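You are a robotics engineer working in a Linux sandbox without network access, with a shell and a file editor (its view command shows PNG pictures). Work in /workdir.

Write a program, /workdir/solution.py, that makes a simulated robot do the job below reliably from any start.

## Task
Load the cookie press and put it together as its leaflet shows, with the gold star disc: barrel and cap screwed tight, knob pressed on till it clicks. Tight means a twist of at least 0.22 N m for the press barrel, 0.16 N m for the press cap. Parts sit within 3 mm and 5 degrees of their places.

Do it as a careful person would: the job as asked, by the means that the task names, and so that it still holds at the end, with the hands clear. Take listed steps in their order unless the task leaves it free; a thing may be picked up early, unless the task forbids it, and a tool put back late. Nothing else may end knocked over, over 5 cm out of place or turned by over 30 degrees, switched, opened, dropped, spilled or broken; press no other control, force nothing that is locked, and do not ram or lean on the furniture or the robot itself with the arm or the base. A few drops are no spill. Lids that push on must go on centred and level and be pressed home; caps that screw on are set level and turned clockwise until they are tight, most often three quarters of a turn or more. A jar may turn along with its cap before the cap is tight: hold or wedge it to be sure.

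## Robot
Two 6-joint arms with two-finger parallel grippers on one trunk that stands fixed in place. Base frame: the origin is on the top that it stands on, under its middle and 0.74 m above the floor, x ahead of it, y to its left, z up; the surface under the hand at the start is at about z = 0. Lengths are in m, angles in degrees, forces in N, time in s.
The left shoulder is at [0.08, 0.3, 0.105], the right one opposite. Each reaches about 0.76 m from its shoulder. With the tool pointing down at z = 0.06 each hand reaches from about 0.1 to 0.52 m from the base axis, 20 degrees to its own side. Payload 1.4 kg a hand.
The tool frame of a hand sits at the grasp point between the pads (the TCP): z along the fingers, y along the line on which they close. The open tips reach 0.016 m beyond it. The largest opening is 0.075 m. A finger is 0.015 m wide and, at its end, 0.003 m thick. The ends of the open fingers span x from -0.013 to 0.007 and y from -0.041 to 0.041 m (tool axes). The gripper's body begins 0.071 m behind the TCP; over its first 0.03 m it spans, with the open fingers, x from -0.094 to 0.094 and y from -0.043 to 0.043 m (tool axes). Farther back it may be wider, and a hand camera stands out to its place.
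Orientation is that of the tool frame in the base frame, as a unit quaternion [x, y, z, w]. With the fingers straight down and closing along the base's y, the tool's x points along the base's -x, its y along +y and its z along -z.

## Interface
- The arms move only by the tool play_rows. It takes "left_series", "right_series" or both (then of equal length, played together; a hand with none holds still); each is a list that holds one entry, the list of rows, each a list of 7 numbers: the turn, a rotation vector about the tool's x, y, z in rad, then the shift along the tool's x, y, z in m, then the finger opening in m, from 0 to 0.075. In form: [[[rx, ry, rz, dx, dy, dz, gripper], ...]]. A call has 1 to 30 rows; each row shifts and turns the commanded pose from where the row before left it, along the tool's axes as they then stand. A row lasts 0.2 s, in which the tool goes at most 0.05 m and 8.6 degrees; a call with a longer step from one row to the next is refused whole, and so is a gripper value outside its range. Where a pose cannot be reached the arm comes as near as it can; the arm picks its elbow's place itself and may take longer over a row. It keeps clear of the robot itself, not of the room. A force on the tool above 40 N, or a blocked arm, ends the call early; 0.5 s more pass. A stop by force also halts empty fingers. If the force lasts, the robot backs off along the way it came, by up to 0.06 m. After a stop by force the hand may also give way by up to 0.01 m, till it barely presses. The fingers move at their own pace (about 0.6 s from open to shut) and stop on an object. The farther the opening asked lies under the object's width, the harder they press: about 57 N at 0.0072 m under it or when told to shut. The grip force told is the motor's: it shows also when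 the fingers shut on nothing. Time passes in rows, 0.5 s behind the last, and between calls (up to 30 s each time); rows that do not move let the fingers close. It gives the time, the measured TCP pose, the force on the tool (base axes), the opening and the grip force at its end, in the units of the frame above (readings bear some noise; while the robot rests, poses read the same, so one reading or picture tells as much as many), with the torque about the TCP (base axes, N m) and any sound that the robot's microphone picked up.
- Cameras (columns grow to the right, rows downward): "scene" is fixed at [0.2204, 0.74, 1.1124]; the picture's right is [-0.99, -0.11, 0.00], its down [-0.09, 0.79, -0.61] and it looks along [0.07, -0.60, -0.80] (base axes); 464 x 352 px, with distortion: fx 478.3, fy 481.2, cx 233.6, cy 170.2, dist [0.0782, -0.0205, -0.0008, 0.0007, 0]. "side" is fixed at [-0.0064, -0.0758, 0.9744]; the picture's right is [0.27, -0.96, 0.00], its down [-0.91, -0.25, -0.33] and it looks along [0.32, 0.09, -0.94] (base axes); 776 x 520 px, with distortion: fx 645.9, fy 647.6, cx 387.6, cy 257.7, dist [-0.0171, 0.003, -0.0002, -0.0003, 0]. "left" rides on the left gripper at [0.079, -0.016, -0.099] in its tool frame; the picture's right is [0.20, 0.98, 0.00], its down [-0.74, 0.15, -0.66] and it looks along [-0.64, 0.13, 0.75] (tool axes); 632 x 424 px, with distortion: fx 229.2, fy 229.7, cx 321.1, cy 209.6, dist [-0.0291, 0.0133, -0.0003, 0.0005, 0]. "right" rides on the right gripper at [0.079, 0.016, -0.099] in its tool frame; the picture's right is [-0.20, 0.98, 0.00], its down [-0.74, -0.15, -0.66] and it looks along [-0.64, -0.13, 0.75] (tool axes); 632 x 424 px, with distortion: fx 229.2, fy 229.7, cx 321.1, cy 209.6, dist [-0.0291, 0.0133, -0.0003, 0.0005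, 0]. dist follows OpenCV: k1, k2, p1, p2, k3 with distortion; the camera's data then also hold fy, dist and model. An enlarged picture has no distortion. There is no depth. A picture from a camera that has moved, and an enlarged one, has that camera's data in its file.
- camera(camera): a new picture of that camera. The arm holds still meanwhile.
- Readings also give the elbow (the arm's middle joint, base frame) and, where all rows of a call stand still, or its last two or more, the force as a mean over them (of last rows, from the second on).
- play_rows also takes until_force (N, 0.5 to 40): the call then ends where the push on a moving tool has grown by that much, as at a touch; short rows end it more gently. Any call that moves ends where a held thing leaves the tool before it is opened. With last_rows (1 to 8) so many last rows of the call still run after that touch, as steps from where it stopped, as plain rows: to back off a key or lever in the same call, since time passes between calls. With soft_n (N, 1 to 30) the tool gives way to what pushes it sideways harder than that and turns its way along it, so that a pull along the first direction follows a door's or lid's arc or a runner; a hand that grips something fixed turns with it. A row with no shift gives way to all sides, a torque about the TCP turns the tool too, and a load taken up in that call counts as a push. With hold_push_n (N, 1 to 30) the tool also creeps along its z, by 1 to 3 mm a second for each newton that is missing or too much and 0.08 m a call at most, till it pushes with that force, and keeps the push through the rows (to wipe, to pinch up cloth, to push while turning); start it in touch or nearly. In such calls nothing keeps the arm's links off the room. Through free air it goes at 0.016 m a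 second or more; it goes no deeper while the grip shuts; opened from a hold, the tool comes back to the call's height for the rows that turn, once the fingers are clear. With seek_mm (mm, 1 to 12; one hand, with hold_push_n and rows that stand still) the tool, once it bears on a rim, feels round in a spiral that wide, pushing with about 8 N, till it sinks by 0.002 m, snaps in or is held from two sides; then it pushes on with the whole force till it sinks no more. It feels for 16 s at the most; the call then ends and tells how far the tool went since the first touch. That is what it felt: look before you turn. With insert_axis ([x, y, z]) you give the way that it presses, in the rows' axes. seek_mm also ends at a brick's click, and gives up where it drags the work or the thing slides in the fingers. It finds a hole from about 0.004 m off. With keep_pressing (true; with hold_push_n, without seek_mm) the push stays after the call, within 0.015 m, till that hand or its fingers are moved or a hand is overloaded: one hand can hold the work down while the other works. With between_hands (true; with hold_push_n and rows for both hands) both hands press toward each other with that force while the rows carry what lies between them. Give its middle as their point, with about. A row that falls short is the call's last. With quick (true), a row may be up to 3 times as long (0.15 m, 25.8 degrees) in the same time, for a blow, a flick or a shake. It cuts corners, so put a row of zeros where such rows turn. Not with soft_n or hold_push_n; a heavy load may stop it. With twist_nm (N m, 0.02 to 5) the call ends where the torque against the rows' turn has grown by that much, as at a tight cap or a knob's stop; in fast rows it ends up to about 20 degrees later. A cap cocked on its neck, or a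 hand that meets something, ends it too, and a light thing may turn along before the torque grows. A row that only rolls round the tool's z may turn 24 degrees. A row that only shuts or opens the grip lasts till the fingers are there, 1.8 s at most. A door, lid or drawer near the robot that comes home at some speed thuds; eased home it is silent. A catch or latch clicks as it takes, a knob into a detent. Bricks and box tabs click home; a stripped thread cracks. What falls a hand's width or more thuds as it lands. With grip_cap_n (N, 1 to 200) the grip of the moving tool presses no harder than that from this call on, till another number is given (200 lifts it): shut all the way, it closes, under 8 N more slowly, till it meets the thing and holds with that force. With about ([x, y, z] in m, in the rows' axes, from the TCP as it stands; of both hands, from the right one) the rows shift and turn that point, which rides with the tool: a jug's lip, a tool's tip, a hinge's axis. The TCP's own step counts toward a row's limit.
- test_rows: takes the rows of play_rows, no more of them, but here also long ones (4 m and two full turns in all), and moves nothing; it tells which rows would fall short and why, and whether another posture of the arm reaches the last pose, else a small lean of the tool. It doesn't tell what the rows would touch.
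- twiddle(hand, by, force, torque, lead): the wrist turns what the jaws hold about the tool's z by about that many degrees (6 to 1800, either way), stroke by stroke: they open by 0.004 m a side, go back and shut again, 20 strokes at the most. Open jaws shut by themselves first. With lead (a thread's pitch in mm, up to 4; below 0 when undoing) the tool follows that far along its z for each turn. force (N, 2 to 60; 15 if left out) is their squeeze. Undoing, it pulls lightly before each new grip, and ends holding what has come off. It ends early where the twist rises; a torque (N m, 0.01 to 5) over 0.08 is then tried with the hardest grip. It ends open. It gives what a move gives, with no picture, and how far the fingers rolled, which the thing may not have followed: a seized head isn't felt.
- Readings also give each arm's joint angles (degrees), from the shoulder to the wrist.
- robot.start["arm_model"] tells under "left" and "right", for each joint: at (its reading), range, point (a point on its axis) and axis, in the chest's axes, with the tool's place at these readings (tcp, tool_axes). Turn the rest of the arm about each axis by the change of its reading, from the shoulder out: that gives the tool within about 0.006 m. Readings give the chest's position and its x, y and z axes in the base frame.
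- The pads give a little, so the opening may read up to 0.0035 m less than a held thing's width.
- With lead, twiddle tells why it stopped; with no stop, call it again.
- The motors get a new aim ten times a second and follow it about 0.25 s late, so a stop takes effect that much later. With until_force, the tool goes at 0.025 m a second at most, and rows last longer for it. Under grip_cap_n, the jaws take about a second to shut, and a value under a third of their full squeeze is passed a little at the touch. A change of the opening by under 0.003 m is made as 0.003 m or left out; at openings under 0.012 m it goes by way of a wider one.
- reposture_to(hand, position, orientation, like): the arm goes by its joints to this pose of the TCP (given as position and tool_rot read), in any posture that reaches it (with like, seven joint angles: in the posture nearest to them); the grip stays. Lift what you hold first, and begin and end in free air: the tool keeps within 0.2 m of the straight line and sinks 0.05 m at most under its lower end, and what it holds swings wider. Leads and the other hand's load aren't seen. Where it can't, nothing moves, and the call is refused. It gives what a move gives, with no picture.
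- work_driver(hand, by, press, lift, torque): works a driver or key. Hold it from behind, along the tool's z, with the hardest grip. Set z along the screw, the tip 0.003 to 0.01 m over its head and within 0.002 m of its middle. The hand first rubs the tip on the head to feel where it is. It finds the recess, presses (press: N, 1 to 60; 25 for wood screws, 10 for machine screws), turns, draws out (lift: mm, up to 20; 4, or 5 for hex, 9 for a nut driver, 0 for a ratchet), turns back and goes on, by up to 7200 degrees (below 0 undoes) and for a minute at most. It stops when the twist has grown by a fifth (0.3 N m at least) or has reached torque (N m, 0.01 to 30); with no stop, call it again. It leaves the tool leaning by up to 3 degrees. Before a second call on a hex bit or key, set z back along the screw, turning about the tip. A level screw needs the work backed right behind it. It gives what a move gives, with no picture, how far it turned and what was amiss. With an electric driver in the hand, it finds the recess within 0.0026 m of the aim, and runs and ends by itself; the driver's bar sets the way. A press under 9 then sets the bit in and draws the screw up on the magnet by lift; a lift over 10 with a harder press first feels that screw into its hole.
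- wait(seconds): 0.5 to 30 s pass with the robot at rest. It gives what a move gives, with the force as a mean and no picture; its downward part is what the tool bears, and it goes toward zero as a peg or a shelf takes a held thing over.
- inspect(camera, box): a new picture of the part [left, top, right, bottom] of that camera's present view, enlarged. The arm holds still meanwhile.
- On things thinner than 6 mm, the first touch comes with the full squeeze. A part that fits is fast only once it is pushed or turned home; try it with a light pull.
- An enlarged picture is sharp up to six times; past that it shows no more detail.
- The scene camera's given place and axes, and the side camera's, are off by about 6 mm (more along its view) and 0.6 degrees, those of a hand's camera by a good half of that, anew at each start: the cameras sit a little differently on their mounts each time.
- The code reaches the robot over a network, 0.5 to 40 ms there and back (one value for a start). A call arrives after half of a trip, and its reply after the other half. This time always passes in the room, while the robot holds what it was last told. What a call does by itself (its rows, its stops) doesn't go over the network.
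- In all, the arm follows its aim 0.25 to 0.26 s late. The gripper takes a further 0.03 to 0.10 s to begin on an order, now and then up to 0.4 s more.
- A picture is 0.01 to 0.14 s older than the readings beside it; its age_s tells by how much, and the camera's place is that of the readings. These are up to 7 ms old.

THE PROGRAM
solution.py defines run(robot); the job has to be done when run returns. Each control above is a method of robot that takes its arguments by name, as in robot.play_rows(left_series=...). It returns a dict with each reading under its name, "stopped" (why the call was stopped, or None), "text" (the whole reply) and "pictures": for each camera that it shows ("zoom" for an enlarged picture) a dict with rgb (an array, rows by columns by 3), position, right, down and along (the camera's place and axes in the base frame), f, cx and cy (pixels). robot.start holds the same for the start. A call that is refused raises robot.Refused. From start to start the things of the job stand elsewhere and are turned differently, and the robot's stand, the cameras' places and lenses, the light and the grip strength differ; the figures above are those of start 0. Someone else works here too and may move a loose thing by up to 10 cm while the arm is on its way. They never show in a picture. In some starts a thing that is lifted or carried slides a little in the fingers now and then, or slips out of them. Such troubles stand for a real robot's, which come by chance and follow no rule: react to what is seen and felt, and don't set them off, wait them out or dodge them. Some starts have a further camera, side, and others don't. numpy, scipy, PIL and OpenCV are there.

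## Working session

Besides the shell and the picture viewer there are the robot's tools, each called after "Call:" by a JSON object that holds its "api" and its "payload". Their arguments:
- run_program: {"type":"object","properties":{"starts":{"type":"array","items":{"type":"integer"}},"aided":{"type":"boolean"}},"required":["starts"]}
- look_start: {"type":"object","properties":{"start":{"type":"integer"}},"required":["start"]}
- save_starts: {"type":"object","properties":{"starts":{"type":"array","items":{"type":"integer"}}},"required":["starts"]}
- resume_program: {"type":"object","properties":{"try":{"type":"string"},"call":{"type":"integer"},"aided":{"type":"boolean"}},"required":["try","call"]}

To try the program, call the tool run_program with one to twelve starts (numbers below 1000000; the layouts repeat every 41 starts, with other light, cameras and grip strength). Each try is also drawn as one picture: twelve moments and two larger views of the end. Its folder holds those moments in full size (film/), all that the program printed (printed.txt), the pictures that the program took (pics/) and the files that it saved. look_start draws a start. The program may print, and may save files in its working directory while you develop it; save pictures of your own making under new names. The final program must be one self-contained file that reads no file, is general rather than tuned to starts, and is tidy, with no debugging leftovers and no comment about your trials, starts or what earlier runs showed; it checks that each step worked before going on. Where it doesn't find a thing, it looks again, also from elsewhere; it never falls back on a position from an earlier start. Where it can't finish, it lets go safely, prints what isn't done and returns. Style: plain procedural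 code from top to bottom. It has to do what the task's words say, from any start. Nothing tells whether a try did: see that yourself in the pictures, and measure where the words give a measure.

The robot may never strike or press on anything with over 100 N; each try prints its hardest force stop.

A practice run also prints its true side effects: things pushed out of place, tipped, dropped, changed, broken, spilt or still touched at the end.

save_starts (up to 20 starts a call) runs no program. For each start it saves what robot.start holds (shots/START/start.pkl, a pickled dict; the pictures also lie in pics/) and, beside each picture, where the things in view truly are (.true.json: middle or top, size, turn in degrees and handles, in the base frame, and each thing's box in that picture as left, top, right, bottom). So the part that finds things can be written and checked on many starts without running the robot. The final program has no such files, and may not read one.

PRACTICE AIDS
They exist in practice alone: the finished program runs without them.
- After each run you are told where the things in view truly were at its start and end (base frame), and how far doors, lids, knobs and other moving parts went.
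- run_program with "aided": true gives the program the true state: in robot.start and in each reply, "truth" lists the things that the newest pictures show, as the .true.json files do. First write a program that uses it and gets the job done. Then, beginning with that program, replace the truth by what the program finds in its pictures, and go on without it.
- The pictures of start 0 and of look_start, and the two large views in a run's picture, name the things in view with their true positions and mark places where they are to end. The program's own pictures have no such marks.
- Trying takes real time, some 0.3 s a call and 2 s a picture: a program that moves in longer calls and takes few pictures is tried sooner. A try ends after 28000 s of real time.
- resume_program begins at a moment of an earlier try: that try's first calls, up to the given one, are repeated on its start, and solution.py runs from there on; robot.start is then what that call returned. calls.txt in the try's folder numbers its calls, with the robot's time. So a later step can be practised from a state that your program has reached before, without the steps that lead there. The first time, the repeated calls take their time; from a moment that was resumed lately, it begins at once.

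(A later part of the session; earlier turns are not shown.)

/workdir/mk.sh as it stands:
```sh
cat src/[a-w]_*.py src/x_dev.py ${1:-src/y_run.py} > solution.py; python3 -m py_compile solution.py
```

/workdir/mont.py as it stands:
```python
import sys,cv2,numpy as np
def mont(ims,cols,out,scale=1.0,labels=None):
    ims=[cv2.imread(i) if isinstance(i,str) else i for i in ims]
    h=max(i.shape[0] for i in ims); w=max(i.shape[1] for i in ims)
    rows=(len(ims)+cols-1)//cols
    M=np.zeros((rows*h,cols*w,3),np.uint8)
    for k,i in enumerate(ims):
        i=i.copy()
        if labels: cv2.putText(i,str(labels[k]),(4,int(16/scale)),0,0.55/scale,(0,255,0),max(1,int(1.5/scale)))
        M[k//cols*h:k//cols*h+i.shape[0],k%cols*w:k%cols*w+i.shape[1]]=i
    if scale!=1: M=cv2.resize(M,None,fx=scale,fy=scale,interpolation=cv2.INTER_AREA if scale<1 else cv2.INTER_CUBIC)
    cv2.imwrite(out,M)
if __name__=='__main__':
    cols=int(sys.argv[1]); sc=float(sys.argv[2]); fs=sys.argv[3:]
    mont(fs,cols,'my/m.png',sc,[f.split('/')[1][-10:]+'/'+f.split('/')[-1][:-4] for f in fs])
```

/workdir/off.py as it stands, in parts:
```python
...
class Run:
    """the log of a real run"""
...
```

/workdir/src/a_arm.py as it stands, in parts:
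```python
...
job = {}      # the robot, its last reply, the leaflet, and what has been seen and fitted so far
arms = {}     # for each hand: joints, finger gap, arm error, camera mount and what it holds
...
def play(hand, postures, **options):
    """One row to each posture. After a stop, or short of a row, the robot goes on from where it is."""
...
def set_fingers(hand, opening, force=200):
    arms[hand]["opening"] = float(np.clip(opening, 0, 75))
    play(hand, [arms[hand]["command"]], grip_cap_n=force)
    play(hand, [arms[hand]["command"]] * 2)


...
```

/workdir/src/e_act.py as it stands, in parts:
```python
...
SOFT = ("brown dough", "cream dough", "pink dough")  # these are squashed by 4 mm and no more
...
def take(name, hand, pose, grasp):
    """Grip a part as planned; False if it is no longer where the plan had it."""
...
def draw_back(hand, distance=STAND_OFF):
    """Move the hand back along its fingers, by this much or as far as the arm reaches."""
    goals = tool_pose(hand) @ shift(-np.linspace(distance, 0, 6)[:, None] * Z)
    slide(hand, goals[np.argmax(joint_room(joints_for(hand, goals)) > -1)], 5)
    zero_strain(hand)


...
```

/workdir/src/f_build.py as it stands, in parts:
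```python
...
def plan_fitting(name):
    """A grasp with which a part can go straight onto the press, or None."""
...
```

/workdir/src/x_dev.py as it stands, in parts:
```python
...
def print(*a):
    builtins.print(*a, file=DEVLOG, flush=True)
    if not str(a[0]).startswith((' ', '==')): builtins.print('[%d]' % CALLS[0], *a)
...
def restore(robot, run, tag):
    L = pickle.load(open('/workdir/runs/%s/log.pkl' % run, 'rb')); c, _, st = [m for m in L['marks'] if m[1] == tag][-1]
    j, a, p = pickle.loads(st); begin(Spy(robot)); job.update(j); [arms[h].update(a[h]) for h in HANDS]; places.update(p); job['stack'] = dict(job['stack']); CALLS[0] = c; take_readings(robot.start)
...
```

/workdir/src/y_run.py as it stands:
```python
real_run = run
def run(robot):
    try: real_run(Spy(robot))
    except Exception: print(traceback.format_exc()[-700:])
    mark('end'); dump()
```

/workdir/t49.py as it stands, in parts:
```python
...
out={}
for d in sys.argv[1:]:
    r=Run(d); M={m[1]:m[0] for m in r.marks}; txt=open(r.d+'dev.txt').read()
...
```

```bash
cd /workdir && cat > t51.py <<'EOF'
from off import *
for d in sys.argv[1:]:
    r=Run(d); M={m[1]:m[0] for m in r.marks}; prev='barrel'
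    for name in SOFT:
        if prev not in M: break
        a,b=M[prev],M.get(name,9999); prev=name; out=[]
        for c,k,kw,rep in r.plays:
            if a<c<=b:
                h='left' if 'left_series' in kw else 'right'; o=kw[h+'_series'][0][-1][6]*1000
                if 30<o<41.8: out.append('%.1f/%.1f%s(%.1f)'%(rep[h+'_finger_gap']*1000,rep[h+'_grasp_force'],'!' if rep['stopped'] else '',rep['time']-last['time']))
            last=rep
        if out: print(d[-2:],name[:2],' '.join(out[:N]))
EOF
sed -i 's/^for d in sys/N=9\nfor d in sys/' t51.py; python3 t51.py $(cd runs; ls -d 056_*); sed -i 's/^N=9/N=4/' t51.py;  python3 t51.py $(cd runs; ls -d 041_* 042_* 043_* 044_*) | grep -v -E '^[a-z0-9]+ .. [0-9./]+!'; python3 t51.py 041_start64 044_start27
```

```text
41 br 41.3/0.1(1.5) 41.3/0.1(1.0) 38.5/0.5(0.7) 38.5/0.2(1.0) 35.3/2.1(0.9) 35.3/0.1!(1.3) 35.3/0.5(1.6) 35.3/0.8(0.7) 35.3/0.5(4.9)
41 cr 41.3/0.2(1.6) 41.3/0.2(0.9) 38.1/0.1(1.3) 38.1/0.2(0.9) 33.9/3.5!(1.0) 33.9/3.3(0.9) 33.9/4.0(1.6) 33.9/3.6(4.6) 33.9/3.8(0.7)
41 pi 41.6/0.1(1.4) 41.6/0.1(0.9) 38.5/0.7(1.3) 38.5/0.6(0.9) 35.0/1.9(0.8) 35.0/2.5!(0.5) 35.0/2.7(1.5) 35.0/2.4(0.8) 35.0/2.5(3.3)
43 br 42.0/0.1(1.3) 42.0/0.1(0.9) 38.1/0.8(0.8) 38.1/0.6(0.9) 33.9/3.5!(0.8) 33.9/3.5(0.9) 33.9/3.8(1.5) 33.9/3.1(4.9) 33.9/3.5(1.5)
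43 cr 42.0/0.1(1.3) 42.0/0.2(1.0) 38.1/0.5(0.7) 38.1/0.9(0.9) 34.8/2.6!(0.9) 34.8/2.9(0.9) 34.8/2.6(1.6) 34.8/2.8(3.9) 34.8/3.2(1.5)
43 pi 41.7/0.2(1.1) 41.7/0.1(0.9) 38.1/0.6(0.7) 38.1/1.0(0.9) 34.5/2.4!(1.0) 34.5/2.7(0.9) 34.5/3.6(1.5) 34.5/3.1(0.7) 34.5/3.5(3.5)
46 br 41.4/0.0(1.5) 41.4/0.1(1.0) 38.6/0.3(1.2) 38.6/0.3(1.0) 33.8/3.3!(1.1) 33.8/4.1(0.9) 33.8/4.1(1.6) 33.8/4.0(0.8) 33.8/3.6(3.9)
46 cr 42.1/0.0(1.3) 42.1/0.0(0.9) 38.2/0.4(0.8) 38.2/0.3(1.0) 35.4/2.4(0.9) 35.4/2.3(1.0) 35.4/2.0(1.5) 35.4/2.1(0.8) 35.4/2.5(4.3)
46 pi 41.9/0.0(1.4) 41.9/0.1(0.9) 38.0/0.0(1.3) 38.0/0.1(0.9) 35.4/2.4(0.8) 35.4/2.8(0.9) 35.4/2.4(1.6) 35.4/2.4(0.7) 35.4/2.0(5.6)
66 br 42.1/0.0(1.6) 42.1/0.1(0.9) 38.2/0.7(0.7) 38.2/0.3(0.9) 34.7/2.7!(1.0) 34.7/3.1(0.9) 34.7/2.9(1.6) 34.7/3.4(5.3) 34.7/2.5(1.5)
66 cr 41.7/0.0(1.4) 41.7/0.1(0.9) 37.8/0.6(1.2) 37.8/0.1(0.9) 34.3/3.3!(1.0) 34.3/3.4(0.9) 34.3/3.0(1.5) 34.3/2.9(0.7) 34.3/3.3(4.9)
66 pi 41.7/0.0(1.4) 41.7/0.0(0.9) 38.6/1.1(1.2) 38.6/0.3(0.9) 34.3/3.1!(1.0) 34.3/2.8(0.9) 34.3/2.6(1.6) 34.3/3.1(0.7) 34.3/2.7(5.7)
70 br 41.4/0.1(1.5) 41.4/0.1(0.9) 38.5/0.5(1.3) 38.5/0.9(0.9) 35.0/2.3!(1.0) 35.0/2.6(0.9) 35.0/2.8(1.6) 35.0/1.8(0.7) 35.0/3.0(4.1)
70 cr 42.0/0.0(1.3) 42.0/0.0(0.9) 38.1/0.9(1.2) 38.1/0.2(0.9) 34.7/2.8!(1.0) 34.7/2.7(0.9) 34.7/3.2(1.5) 34.7/2.9(0.7) 34.7/3.2(3.9)
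70 pi 41.7/0.1(1.3) 41.7/0.1(1.0) 38.7/0.0(0.7) 38.7/0.0(0.9) 34.4/3.0!(1.0) 34.4/3.6(0.9) 34.4/3.2(1.5) 34.4/3.1(0.8) 34.4/2.5(4.7)
44 br 35.2/1.7(2.2) 35.2/2.7(0.9) 35.2/2.4(1.5) 35.2/2.3(0.7)
44 pi 35.2/3.9(2.1) 34.9/2.4!(0.5) 34.9/2.8(1.5) 34.9/2.1(0.8)
45 cr 35.2/2.3(2.2) 35.2/2.1(0.9) 35.2/2.1(1.6) 35.2/2.3(4.4)
45 pi 35.2/5.7(1.7) 34.8/2.9!(0.6) 35.0/2.3(1.5) 35.0/2.6(0.8)
57 br 35.3/1.7(1.9) 35.3/2.7(0.9) 35.3/2.5(1.6) 35.3/1.9(4.5)
57 cr 35.3/2.2(2.0) 35.3/1.8(0.9) 35.3/2.2(1.5) 35.3/1.8(0.7)
57 pi 35.3/2.0(2.2) 35.3/3.2(0.9) 35.3/2.7(1.7) 35.3/2.4(0.7)
10 br 34.9/3.9(1.8) 34.6/3.1!(1.0) 34.6/3.1(1.5) 34.6/2.6(0.7)
10 cr 35.2/2.7(2.1) 35.2/2.4!(0.6) 35.2/2.6(1.5) 35.2/2.1(0.7)
12 br 34.6/2.3(1.6) 34.6/2.8!(0.3) 34.6/2.9(1.5) 34.6/3.3(0.7)
13 br 35.0/2.5(1.6) 35.0/2.7!(0.5) 35.0/2.5(1.5) 35.0/2.5(4.8)
t8 br 35.2/2.5(1.9) 35.2/2.6!(0.5) 35.2/3.1(1.5) 35.2/2.8(4.3)
t8 pi 35.5/2.6(1.8) 35.4/2.6(0.9) 35.4/2.1(1.5) 35.4/2.0(6.2)
21 br 34.9/3.2(1.5) 34.9/3.2!(0.5) 34.9/3.0(1.5) 34.9/3.0(5.3)
22 br 35.2/3.7(1.8) 34.9/2.6!(0.5) 34.9/2.7(1.6) 34.9/2.9(0.7)
22 cr 34.7/2.8(1.9) 34.8/2.8!(0.6) 34.8/2.7(1.5) 34.8/3.0(3.9)
22 pi 34.9/2.3(1.9) 34.9/2.4!(1.2) 34.9/2.3(1.5) 34.9/1.9(0.8)
26 pi 35.2/2.9(1.7) 35.0/2.2!(0.5) 35.0/2.4(1.5) 35.0/2.2(5.0)
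27 pi 34.8/2.7(1.9) 34.8/2.8!(0.4) 34.8/2.3(1.5) 34.8/3.1(5.5)
28 cr 35.4/2.4(1.9) 35.4/2.6(1.0) 35.4/2.6(1.5) 35.4/2.7(0.9)
64 br 34.7/3.2!(1.8) 34.7/2.9(0.9) 34.9/2.8(1.5) 34.9/3.1(0.8)
64 cr 35.1/0.6!(2.6) 35.1/0.8(0.9) 35.1/1.0(1.5) 35.1/0.2(4.3)
64 pi 34.7/2.7!(1.9) 34.7/2.7(0.9) 34.7/2.8(1.5) 34.7/2.9(4.7)
27 br 34.5/3.1!(2.2) 34.5/2.8(0.9) 34.5/3.0(1.5) 34.5/2.9(5.1)
27 cr 34.8/1.5!(2.7) 34.8/0.8(1.0) 34.8/0.2(1.5) 34.8/1.3(4.5)
27 pi 34.8/2.7(1.9) 34.8/2.8!(0.4) 34.8/2.3(1.5) 34.8/3.1(5.5)
```

```bash
cd /workdir && cat > x_exp.py <<'EOF'
def run(robot):
    try:
        restore(robot, '044_start27', 'brown dough')
        global grip
        grip = lambda hand, name: None
        def one(o, rows=1, **kw):
            t = job['reply']['time']; arms[hand]['opening'] = float(o)
            s = play(hand, [arms[hand]['command']] * rows, **kw); r = job['reply']
            return arms[hand]['gap'], r[hand + '_grasp_force'], bool(s), r['time'] - t
        for name, (steps, cap, back, n) in zip(('cream dough', 'pink dough'), VARIANTS):
            hand, pose, grasp = plan_fitting(name)
            take(name, hand, pose, grasp)
            one(back); out = []
            for k in range(n):
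                for o in steps: a = one(o, grip_cap_n=cap)
                b = one(o, 2); c = one(o, 1)
                out.append('%.1f/%.1f%s' % (c[0], (b[1] + c[1]) / 2, '!' * (a[2] or b[2] or c[2])))
                print('  ', name, a, b, c)
                one(back, grip_cap_n=200)
            builtins.print(name, steps, cap, ' '.join(out))
            set_fingers(hand, 57); draw_back(hand)
    except Exception: builtins.print(traceback.format_exc()[-900:])
VARIANTS = [((40, 36.7), 20, 46, 70), ((0,), 2, 46, 40)]
EOF
sh mk.sh x_exp.py
```

```text
(no output)
```

Call:
{"api": "resume_program", "payload": {"try": "044_start27", "call": 400}}

```text
start 27: the program ran to its end; ended at 915 s after 539 calls; force stops 0; side effects: press berry broken; picture: runs/057_start27/film.png
truly, at the start (base frame, m): cookie press foot middle [0.342, -0.05, 0.017], turned -55.0 degrees; gold star disc middle [0.292, 0.121, 0.02], turned -91.0 degrees; brown dough round middle [0.233, 0.262, 0.017], turned 171.0 degrees; cream dough round middle [0.331, 0.205, 0.022], turned 27.0 degrees; pink dough round middle [0.304, 0.288, 0.012], turned -84.0 degrees; press plunger middle [0.454, -0.296, 0.042], turned -106.0 degrees; orange stop collar middle [0.3, -0.28, 0.017], turned -90.0 degrees; press barrel middle [0.215, -0.097, 0.029], turned 96.0 degrees; press cap middle [0.349, -0.194, 0.018], turned -135.0 degrees; plunger knob middle [0.207, -0.339, 0.015], turned 43.0 degrees; press parts board middle [0.305, -0.23, 0.005], turned -90.0 degrees; black cross disc middle [0.374, 0.12, 0.02], turned -91.0 degrees; dough board middle [0.293, 0.161, 0.009], turned -91.0 degrees; silver sun disc middle [0.21, 0.122, 0.02], turned -91.0 degrees; cookie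 press leaflet middle [0.559, -0.006, 0.133], turned -87.0 degrees
truly, at the end (base frame, m): cookie press foot middle [0.343, -0.045, 0.017], turned -70.0 degrees; brown dough round middle [0.343, -0.046, 0.036], turned 53.0 degrees; cream dough round middle [0.332, 0.203, 0.022], turned 22.0 degrees; pink dough round middle [0.305, 0.287, 0.012], turned -78.0 degrees; press plunger middle [0.454, -0.296, 0.042], turned -106.0 degrees; orange stop collar middle [0.3, -0.28, 0.017], turned -90.0 degrees; press barrel middle [0.343, -0.045, 0.076], turned -128.0 degrees; press cap middle [0.349, -0.194, 0.018], turned -135.0 degrees; plunger knob middle [0.207, -0.339, 0.015], turned 43.0 degrees; dough board middle [0.293, 0.161, 0.009], turned -91.0 degrees; silver sun disc middle [0.21, 0.122, 0.02], turned -91.0 degrees; black cross disc middle [0.374, 0.12, 0.02], turned -91.0 degrees; press parts board middle [0.305, -0.23, 0.005], turned -90.0 degrees; cookie press leaflet middle [0.559, -0.006, 0.133], turned -87.0 degrees
cream dough (40, 36.7) 20 36.8/0.7! 36.5/0.3 36.8/0.9 36.5/0.7 36.5/1.0 36.8/0.5 36.5/1.3 37.1/0.0 37.1/0.1 36.8/0.9 36.8/0.1 36.8/0.1 36.8/0.1 37.1/0.1 36.5/1.3 38.0/0.0 37.1/0.1 37.1/0.1 37.1/0.1 36.5/1.3 36.8/0.3 36.8/0.1 37.1/0.2 37.1/0.1 36.8/0.6 36.8/0.0 36.8/1.4 36.8/0.6 36.8/0.0 37.1/0.1 37.1/0.1 37.1/0.0 36.8/0.8 36.8/0.3 37.1/0.1 36.8/0.9 37.1/0.0 36.5/1.1 36.8/0.7 37.1/0.1 36.8/0.2 36.8/0.1 36.8/0.1 36.8/0.1 37.1/0.1 37.1/0.2 36.5/1.5 36.8/1.7 37.1/0.0 36.8/0.4 36.8/0.2 36.8/0.1 36.8/0.2 37.1/0.1 37.1/0.2 37.1/0.1 37.1/0.0 37.1/0.1 37.1/0.1 37.1/0.1 36.5/1.9 36.8/0.9 36.8/0.2 36.8/0.0 36.8/0.1 36.8/0.1 36.8/0.0 36.8/1.1 37.1/0.2 36.5/0.9
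pink dough (0,) 2 36.0/1.8 36.2/1.5 34.2/3.8 36.2/1.6 33.1/5.3 33.9/3.8 36.2/1.6 36.5/1.5 29.6/12.9 33.9/2.0 32.5/3.3 33.9/1.6 34.2/1.4 34.2/1.4 33.9/1.9 32.5/3.4 30.2/6.3 30.4/6.0 33.9/1.8 34.2/1.5 34.5/1.5 29.6/6.4 29.9/6.7 29.9/5.8 30.2/5.9 33.3/1.6 33.6/1.2 33.1/2.2 33.3/1.9 33.6/1.3 29.9/6.1 33.1/2.2 33.3/1.5 31.3/3.5 33.6/1.7 30.2/5.2 31.0/4.1 31.0/3.7 29.9/5.8 33.3/1.6
```

```bash
cd /workdir; grep "cream dough (" runs/057_start27/dev.txt | python3 -c "
import sys,re
for i,l in enumerate(sys.stdin):
    l=re.sub(r'np\.float64\(([^)]*)\)',r'\1',l); v=re.findall(r'\(([\d.]+), ([\d.]+), (\w+), ([\d.]+)\)',l)
    if i<32: print(i,'  '.join('%.1f/%.1f%s(%.1f)'%(float(a),float(b),'!'*(c=='True'),float(d)) for a,b,c,d in v))
"; grep "pink dough (" runs/057_start27/dev.txt | python3 -c "
import sys,re
for i,l in enumerate(sys.stdin):
    l=re.sub(r'np\.float64\(([^)]*)\)',r'\1',l); v=re.findall(r'\(([\d.]+), ([\d.]+), (\w+), ([\d.]+)\)',l)
    if i<14: print(i,'  '.join('%.1f/%.1f%s(%.1f)'%(float(a),float(b),'!'*(c=='True'),float(d)) for a,b,c,d in v))
"
```

```text
0 
1 36.8/0.1!(1.4)  36.8/0.9(0.9)  36.8/0.5(0.7)
2 36.5/1.0(1.4)  36.5/0.2(0.9)  36.5/0.4(0.7)
3 36.8/0.9(0.7)  36.8/1.3(0.9)  36.8/0.4(0.7)
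4 36.5/0.5(1.3)  36.5/0.7(0.9)  36.5/0.7(0.7)
5 36.5/0.2(1.3)  36.5/1.3(0.9)  36.5/0.7(0.7)
6 36.8/0.1(1.3)  36.8/0.6(0.9)  36.8/0.4(0.7)
7 36.5/0.2(1.3)  36.8/0.9(0.9)  36.5/1.7(0.7)
8 37.1/0.1(1.2)  37.1/0.0(0.9)  37.1/0.0(0.7)
9 37.1/0.1(1.3)  37.1/0.1(0.9)  37.1/0.1(0.7)
10 36.8/0.9(1.2)  36.8/0.6(1.0)  36.8/1.2(0.7)
11 36.8/0.1(1.2)  36.8/0.1(1.0)  36.8/0.1(0.7)
12 36.8/0.2(0.7)  36.8/0.1(0.9)  36.8/0.0(0.7)
13 36.8/0.0(0.7)  36.8/0.0(0.9)  36.8/0.1(0.7)
14 37.1/0.0(0.7)  37.1/0.1(0.9)  37.1/0.0(0.7)
15 36.5/1.2(1.3)  36.8/2.2(0.9)  36.5/0.4(0.7)
16 38.0/0.1(1.0)  38.0/0.0(0.9)  38.0/0.0(0.7)
17 37.1/0.1(1.2)  37.1/0.1(1.0)  37.1/0.1(0.7)
18 37.1/0.1(1.2)  37.1/0.0(0.9)  37.1/0.1(0.8)
19 37.1/0.1(1.2)  37.1/0.1(0.9)  37.1/0.1(0.7)
20 36.5/0.8(0.7)  36.5/1.2(0.9)  36.5/1.4(0.7)
21 36.8/0.9(1.3)  36.8/0.1(0.9)  36.8/0.6(0.7)
22 36.8/0.1(1.2)  36.8/0.0(1.0)  36.8/0.1(0.7)
23 37.1/0.0(1.2)  37.1/0.2(1.0)  37.1/0.1(0.7)
24 37.1/0.1(1.2)  37.1/0.0(0.9)  37.1/0.1(0.8)
25 36.8/0.1(0.7)  36.8/0.7(0.9)  36.8/0.4(0.7)
26 36.8/0.2(0.7)  36.8/0.0(0.9)  36.8/0.0(0.7)
27 36.8/1.2(1.3)  36.8/1.5(0.9)  36.8/1.3(0.7)
28 36.8/0.2(1.3)  36.8/0.5(0.9)  36.8/0.7(0.7)
29 36.8/0.0(1.2)  36.8/0.0(1.0)  36.8/0.0(0.7)
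30 37.1/0.0(1.2)  37.1/0.1(0.9)  37.1/0.1(0.8)
31 37.1/0.1(0.7)  37.1/0.1(0.9)  37.1/0.1(0.7)
0 
1 36.0/1.9(1.3)  36.0/1.3(0.9)  36.0/2.2(0.7)
2 36.2/1.5(1.3)  36.2/1.8(0.9)  36.2/1.1(0.7)
3 35.1/9.3(1.3)  34.2/4.0(0.9)  34.2/3.6(0.7)
4 36.2/1.2(1.3)  36.2/1.5(1.0)  36.2/1.8(0.7)
5 36.5/1.0(1.3)  32.8/4.8(0.9)  33.1/5.9(0.7)
6 36.5/11.6(1.2)  33.9/3.8(0.9)  33.9/3.7(0.7)
7 36.2/1.3(1.3)  36.2/1.5(0.9)  36.2/1.7(0.7)
8 36.5/1.6(1.3)  36.5/2.0(0.9)  36.5/1.0(0.7)
9 36.8/0.8(1.3)  30.2/19.3(1.6)  29.6/6.6(1.2)
10 33.9/1.5(1.5)  33.9/2.2(0.9)  33.9/1.9(0.7)
11 33.1/6.2(1.3)  32.5/3.0(0.9)  32.5/3.6(0.8)
12 33.9/1.3(1.5)  33.9/1.4(0.9)  33.9/1.9(0.7)
13 34.2/1.4(1.5)  34.2/1.5(1.0)  34.2/1.4(0.7)
```

```bash
cd /workdir && ls && wc -l src/*.py && cat src/c_find.py
```

```text
__pycache__
a3.py
a4.py
cal1.py
cal2.py
cal3.py
cal4.py
cover.py
e1.py
e10.py
e11.py
e12.py
e13.py
e14.py
e15.py
e16.py
e17.py
e2.py
e3.py
e4.py
e5.py
e6.py
e7.py
e8.py
e9.py
ed.py
emap.py
f1.txt
f2.txt
feas.py
feas2.py
fing.py
fing2.py
fit0.py
lag1.py
lag2.py
lag3.py
lib0.py
mk.sh
mont.py
my
off.py
pics
pics.py
runs
shape1.py
shape2.py
shots
solution.py
src
start0
t1.py
t10.py
t11.py
t12.py
t13.py
t14.py
t15.py
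t16.py
t17.py
t18.py
t19.py
t2.py
t20.py
t21.py
t22.py
t23.py
t24.py
t25.py
t26.py
t27.py
t28.py
t29.py
t3.py
t30.py
t31.py
t32.py
t33.py
t34.py
t35.py
t36.py
t37.py
t38.py
t39.py
t4.py
t40.py
t41.py
t42.py
t43.py
t44.py
t45.py
t46.py
t47.py
t48.py
t49.py
t5.py
t51.py
t6.py
t7.py
t8.py
t9.py
tab.py
tab2.py
trace.py
truth.pkl
x_exp.py
  277 src/a_arm.py
  313 src/b_sight.py
  303 src/c_find.py
  227 src/d_plan.py
  300 src/e_act.py
  336 src/f_build.py
  108 src/g_knob.py
  105 src/h_run.py
   44 src/x_dev.py
    5 src/y_run.py
 2018 total


# ---------------------------------------------------------------- finding things

# A paint is log(red / green), log(blue / green) and log(green), each beyond that of the table's
# wood, followed by how much each may vary.
TEAL = (-0.8, 0.28, 0.05, 0.3, 0.1, 0.5)
MIRROR = (0.0, 0.0, 0.0, 9.0, 9.0, 9.0)
PAPER = (-0.16, 0.22, 0.2, 0.04, 0.06, 0.5)
# For each part: its paint, the height and radius of the painted piece, and the tilts it may rest at.
LOOKS = {
    "cap": (TEAL, 12, 28, (0, 0, 0, 15, 180)),
    "gold disc": ((0.05, -0.7, 0.1, 0.15, 0.25, 0.5), 3, 23, (0, 0, 0, 15)),
    "foot": (MIRROR, 20, 40, (0,)),
    "collar": ((0.35, -0.25, -0.05, 0.12, 0.17, 0.4), 9, 13, (0, 0, 25, 90)),
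    "pink dough": ((0.24, 0.33, -0.05, 0.07, 0.08, 0.4), 15, 20, (0, 0, 23, 90)),
    "brown dough": ((0.17, 0.09, -0.7, 0.06, 0.06, 0.3), 15, 20, (0, 0, 23, 90)),
    "cream dough": ((-0.11, 0.03, 0.45, 0.08, 0.06, 0.28), 22, 19, (0, 0, 23, 90)),
    "barrel": ((-0.6, 0.26, -0.1, 0.22, 0.1, 0.5), 17, 16, (92, 92, 92, 84, 99, 0, 180)),
    "knob": (TEAL, 20, 18, (0, 0, 20, 62, 94, 160, 180)),
    "plunger": ((-0.16, 0.24, 0.3, 0.04, 0.06, 0.35), 9, 20, (0, 0, 20, 20, 95, 103)),
    "black disc": ((-0.14, 0.26, -0.9, 0.06, 0.09, 0.5), 3, 23, (0,)),
    "silver disc": ((-0.16, 0.24, 0.16, 0.04, 0.06, 0.45), 3, 23, (0,)),
}
# Heights at which parts stand upright until they are moved: on the table, on pegs, on the board.
STANDS_AT = {"foot": 0, "gold disc": 18, "silver disc": 18, "black disc": 18, "cap": 10, "collar": 10}
PALE = ("cream dough", "plunger")  # hard to tell from the dough board by paint
CELL = 3.0
TABLE = np.stack(np.meshgrid(np.arange(0, 640, CELL), np.arange(-680, 560, CELL), [20.0], indexing="ij"), -1)[:, :, 0]


def colour_logs(picture):
    if "logs" not in picture:
        picture["logs"] = np.log(cv2.GaussianBlur(picture["rgb"], (0, 0), 0.8) + 4)
    return np.moveaxis(picture["logs"], -1, 0)


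def overview(hand):
    """A picture of the camera's whole view; it also tells the colour of the table's wood."""
    picture = take_picture(hand)
    pixels = project(picture, TABLE[20:-25].reshape(-1, 3))
    column, row = np.rint(pixels[pixel_values(picture["open"], pixels, 0) > 0]).astype(int).T
    if len(row) > 500:
        red, green, blue = colour_logs(picture)[:, row, column]
        arms[hand]["wood"].append(np.median([red - green, blue - green, green], axis=1))
    return picture


def likeness(picture, paint):
    """How well each pixel matches a paint; an overexposed channel may be brighter than it reads."""
    reddish, bluish, level = paint[:3] + np.median(arms[picture["hand"]]["wood"], axis=0)
    red, green, blue = colour_logs(picture)
    green = np.where(green > np.log(252), np.maximum(green, blue - bluish), green)
    red = np.where(red > np.log(252), np.maximum(red, green + reddish), red)
    misses = np.stack([red - green - reddish, blue - green - bluish, green - level], axis=-1) / paint[3:]
    return np.float32(np.exp(-0.5 * (misses ** 2).sum(axis=-1)) * picture["open"])


def peaks(scores, least, count):
    """The places on the table with the highest scores in their neighbourhoods."""
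    tops = (scores == cv2.dilate(scores, np.ones((9, 9)))) & (scores > least)
    return list(TABLE[tops][np.argsort(-scores[tops])[:count]])


def outline_ratings(picture, shape, height, cells):
    """How well a shape's outline shows, if it stands with this height in line with cells of the table."""
    eye, ratings = origin(picture["eye"]), np.zeros(cells.shape)
    if cells.any():
        rays = TABLE[cells] - eye
        poses = shift(eye + rays * (height + 3 - eye[2]) / rays[:, 2:] - height * Z)
        ratings[cells] = rate_poses(picture, shape, poses, 2.0, round(extent(shape)[2] / 3.5))
    return ratings


def likely_spots(picture, name, shape):
    """Where a patch of a part's paint and size shows or, if its paint tells little, its outline."""
    paint, height, radius, tilts = LOOKS[name]
    pixels = np.float32(project(picture, TABLE))
    in_view = (norm(TABLE - origin(picture["eye"]), axis=-1) < 520) & (pixel_values(picture["open"], pixels, 0) > 0)
    if name == "foot":
        return peaks(outline_ratings(picture, shape, height, in_view), 0.58 if len(shape) == 1 else 0.47, 2)
    from_above = cv2.remap(likeness(picture, paint), pixels, None, cv2.INTER_LINEAR)
    patch, ground = (cv2.GaussianBlur(from_above, (0, 0), share * radius / CELL) for share in (0.6, 1.3))
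    spots = peaks((patch - 0.8 * ground) * in_view, 0.02, 6)
    if name in PALE:
        spots += peaks(outline_ratings(picture, shape, height, in_view & (patch > 0.15)), 0.4, 3)
    if name == "barrel":  # upright, it shows little of its paint from above
        spots += peaks(outline_ratings(picture, shape, height, in_view & (ground > 0.003)), 0.48, 2)
    return spots


def resting_poses(picture, name, spot, count):
    """Random poses in which a part could lie with its painted piece in line with this spot."""
    paint, height, radius, tilts = LOOKS[name]
    random = job["random"]
    poses = (spin(Z, random.uniform(0, 360, count)) @ spin(Y, random.choice(tilts, count))
             @ spin(random.normal(0, 2, (count, 3))) @ shift(-height * Z))
    level = random.uniform(-3, 20 if "disc" in name else 12, count) - lowest_point(name, poses)
    spreads = random.choice((5, 14, 14), (count, 1)) if name == "barrel" else 2 + RADIUS[name] / 8
    eye = origin(picture["eye"])
    rays = spot + spreads * random.normal(size=(count, 3)) * [1, 1, 0] - eye
    return shift(eye + rays * (level[:, None] - eye[2]) / rays[:, 2:]) @ poses


def rough_fit(picture, name, shape, spot):
    """The resting poses at a spot that suit an overview best, and the first one's rating."""
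    poses, step = resting_poses(picture, name, spot, 2000 if LENGTH[name] > 50 else 600), round(RADIUS[name] / 4)
    for spread in (5, 3, 2) * (name == "barrel"):
        ratings = rate_poses(picture, shape, poses, 0.6 * spread, step)
        poses = scatter(poses[np.argsort(-ratings)[:40]], LENGTH[name] / 2, 20, spread, spread)
    ratings = rate_poses(picture, shape, poses, 1.5, step)
    return poses[np.argsort(-ratings)[:30]], ratings.max()


def has_paint(picture, name, pose):
    """How much of the part's painted piece shows its paint."""
    paint, height, radius, tilts = LOOKS[name]
    points, directions, visible = contour(alone(name), *map(float, facing(pose, picture["eye"])[1:]), 3)
    shares = (0.9, 0.96) if name == "barrel" and abs(axis_of(pose)[2]) > 0.7 else (0.6, 0.75, 0.9)
    points = points[abs(points[:, 2] - height) < (5.6 if name == "barrel" else 23)] - height * Z
    points = np.vstack([share * points for share in shares]) + height * Z
    pixels = project(picture, apply(facing(pose, picture["eye"])[0], points))
    return np.percentile(pixel_values(likeness(picture, paint), pixels, 0), 75)


def is_taken(name, pose):
    """Whether another part is known to lie there."""
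    middle = origin(pose, LOOKS[name][1])
    return any(norm(origin(there, LOOKS[other][1]) - middle) < 0.7 * max(RADIUS[name], RADIUS[other]) + 8
               for other, there in places.items()
               if other != name and not (name == "foot" and other in job["stack"]))


def look_closely(hand, shape, guesses, spread):
    """Fit a shape in an enlarged picture: its pose and rating."""
    low, high, radius = extent(shape)
    guesses = guesses.reshape(-1, 4, 4)
    middles = origin(guesses, (low + high) / 2)
    size = np.hypot(radius, (high - low) / 2) + np.median(norm(middles - middles[0], axis=1))
    picture = close_up(hand, middles[0], size + 2 * spread[0] + 4)
    return (guesses[0], 0.0) if picture is None else fit_shape(picture, shape, guesses, spread)


def detect(picture, name):
    """Look for a part anywhere in an overview: the poses that bear a close look, with ratings."""
    shape = alone(name) + (("barrel", 24),) * (name == "foot" and "barrel" in job["stack"])
    candidates, found = [], []
    for spot in likely_spots(picture, name, shape):
        guesses, rating = rough_fit(picture, name, shape, spot)
        least = {"foot": 0.36, "barrel": 0.46}.get(name, 0.5)
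        if rating > least and has_paint(picture, name, guesses[0]) > 0.2:
            candidates.append((rating, guesses))
    for _, guesses in sorted(candidates, key=lambda candidate: -candidate[0])[:3]:
        if any(norm(origin(pose, 10) - origin(guesses[0], 10)) < 8 for pose, rating in found):
            continue
        pose, rating = look_closely(picture["hand"], shape, guesses, (3, 6))
        odd_tilt = min(abs(angle_between(axis_of(pose), Z) - tilt) for tilt in LOOKS[name][3])
        rating -= 0.004 * odd_tilt
        if rating > 0.5 and has_paint(picture, name, pose) > 0.3:
            found.append((pose, rating))
    return found


def is_resting(name, pose):
    """Whether a part with this pose would lie on the table, a board or a peg."""
    return -7 < lowest_point(name, pose) < (25 if "disc" in name else 17)


def above_table(name, pose):
    """A part that seems to reach into the table lies on it."""
    return shift(max(-lowest_point(name, pose), 0) * Z) @ pose


def find_leaflet(pictures):
    """Place the leaflet: its z runs up the face from the middle of the lower edge, x into it."""
    half = LEAFLET_WIDTH / 2
    across = np.linspace(12 - half, half - 12, 21)
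    on = np.array([(0, y, z) for y in across for z in (6, 30, 55)]
                  + [(0, y, z) for y in across[[0, -1]] for z in range(10, 70, 6)])
    off = np.array([(0, y, z) for y in across for z in (-8, -20)]
                   + [(0, y, z) for y in (-half - 20, -half - 8, half + 8, half + 20) for z in range(5, 65, 6)])
    maps = [np.where(picture["open"] > 0, cv2.dilate(likeness(picture, PAPER), np.ones((3, 3))), np.nan)
            for picture in pictures]
    guesses = job["random"].uniform((340, -320, -8), (640, 220, 8), (2500, 3))
    for spread in (10, 5, 3, 0):
        poses = shift(guesses * [1, 1, 0]) @ spin(Z, guesses[:, 2]) @ spin(Y, LEAFLET_LEAN)
        ratings = 0
        for picture, paper in zip(pictures, maps):
            for points, sign in ((on, 1), (off, -1)):
                values = pixel_values(paper, project(picture, apply(poses, points)), np.nan)
                ratings = ratings + sign * np.nansum(values - 0.3, axis=1) / len(points)
        best = np.argsort(-ratings)[:20]
        guesses = np.repeat(guesses[best], 25, axis=0)
        guesses += job["random"].normal(0, spread, guesses.shape) * [1, 1, 0.2]
    if ratings[best[0]] > 0.25:
        job["leaflet"] = poses[best[0]]


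def find_board(pictures, names):
    """Place the board that carries these parts by its upper edges."""
    carried = np.array([origin(places[name]) for name in names if name in places])
    if len(carried):
        shares = np.linspace(-0.9, 0.9, 10)
        outline = BOARD * np.array([(s, side, 1) for side in (-1, 1) for s in shares]
                                   + [(side, s, 1) for side in (-1, 1) for s in shares])
        directions = np.repeat([X, Y], 20, axis=0)
        guesses = job["random"].uniform((-70, -70, -7), (70, 70, 7), (3000, 3)) + carried.mean(axis=0) * [1, 1, 0]
        for spread in (4, 2, 1, 0):
            poses = shift(guesses * [1, 1, 0]) @ spin(Z, guesses[:, 2])
            ratings = sum(np.nansum(edge_support(picture, apply(poses, outline), directions, 1.5 + spread / 2) - 0.3, axis=1)
                          for picture in pictures)
            best = np.argsort(-ratings)[:20]
            guesses = np.repeat(guesses[best], 20, axis=0)
            guesses += job["random"].normal(0, spread, guesses.shape) * [1, 1, 0.4]
        job["boards"].append(poses[best[0]])


def without_leaflet(picture):
    """A copy of an overview in which the leaflet, with its drawings of the parts, is hidden."""
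    picture = dict(picture, open=picture["open"].copy())
    if job["leaflet"] is not None:
        face = apply(job["leaflet"], np.array([(0, y, z) for y in np.linspace(-0.5, 0.5, 15) * LEAFLET_WIDTH
                                               for z in np.linspace(15, LEAFLET_LENGTH, 8)]))
        face = face[apply(inv(picture["eye"]), face)[:, 2] > 30]
        if len(face):
            cover(picture, face)
    return picture


def sighted_poses(errors):
    """All sightings in the base frame, if the arms have these errors."""
    hands, names, joints, poses, ratings = (np.array(column) for column in zip(*job["sightings"]))
    ranges = norm(origin(poses) - origin(MOUNT["left"]) * [1, 0, 1], axis=1)
    for hand, error in zip(HANDS, errors):
        mine = hands == hand
        if mine.any():
            poses[mine] = true_links(hand, joints[mine], error)[3] @ poses[mine]
    return names, poses, ratings, (ranges / 220) ** 2


def calibration_misfit(deviations):
    """How far the sightings disagree with each other and with the heights that parts stand at."""
    names, poses, ratings, noise = sighted_poses(USUAL_ERROR + ERROR_SPREAD * deviations.reshape(2, -1))
    misfit, shares = [], []
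    for name in set(names) & set(STANDS_AT):
        mine, blur = poses[names == name], noise[names == name, None]
        one, other = np.triu_indices(len(mine), 1)
        alone_misfit = np.c_[origin(mine)[:, 2] - STANDS_AT[name], 100 * axis_of(mine)[:, :2]] / blur
        misfit += [alone_misfit, origin(mine[one] - mine[other], LENGTH[name]) / np.hypot(blur[one], blur[other])]
        shares += [1] * len(mine) + [2 / len(mine)] * len(one)
    misfit = np.vstack(misfit)
    size = (misfit ** 2).sum(axis=1) + 1e-9
    softened = misfit * np.sqrt(np.array(shares) * 9 * np.log1p(size / 9) / size)[:, None]
    return np.r_[softened.ravel(), deviations]


def calibrate_arms():
    """Fit both arms' errors to all sightings so far."""
    if any(sighting[1] in STANDS_AT for sighting in job["sightings"]):
        deviations = np.ravel([(arms[hand]["error"] - USUAL_ERROR) / ERROR_SPREAD for hand in HANDS])
        deviations = least_squares(calibration_misfit, deviations, max_nfev=25, ftol=1e-4).x
        for hand, row in zip(HANDS, deviations.reshape(2, -1)):
            arms[hand]["error"] = USUAL_ERROR + ERROR_SPREAD * row


def place_sighted_parts():
    """Give each part the pose that most of its sightings agree on; how many do, for each part."""
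    places.clear()
    counts = dict.fromkeys(LOOKS, 0)
    if job["sightings"]:
        names, poses, ratings, noise = sighted_poses([arms[hand]["error"] for hand in HANDS])
        for name in LOOKS:
            mine = [k for k in np.flatnonzero(names == name)
                    if is_resting(name, poses[k]) and not is_taken(name, poses[k])]
            if mine:
                ends = origin(poses[mine], LENGTH[name] / 2 if "dough" in name else LENGTH[name])
                agree = norm(ends[:, None] - ends, axis=2) < 12
                votes = agree @ (ratings[mine] - 0.45) + 0.1 * (ratings[mine] - 0.1 * noise[mine])
                places[name] = above_table(name, poses[mine][votes.argmax()])
                counts[name] = agree[votes.argmax()].sum()
    return counts


def note_sightings(picture, names):
    hand = picture["hand"]
    for name in names:
        for pose, rating in detect(picture, name):
            job["sightings"].append((hand, name, arms[hand]["joints"], inv(tool_pose(hand)) @ pose, rating))


def survey_view(hand, overviews):
    """Take in one view: refine the arms' errors, the leaflet's place and those of the parts."""
    overviews.append(dict(overview(hand), joints=arms[hand]["joints"]))
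    if job["leaflet"] is None:
        find_leaflet(overviews[-1:])
    note_sightings(without_leaflet(overviews[-1]), STANDS_AT)
    calibrate_arms()
    for picture in overviews:
        picture["eye"] = true_links(picture["hand"], picture["joints"])[3] @ arms[picture["hand"]]["mount"]
    find_leaflet(overviews)
    counts = place_sighted_parts()
    note_sightings(without_leaflet(overviews[-1]), [name for name in LOOKS if name not in STANDS_AT and counts[name] < 3])
    place_sighted_parts()
```

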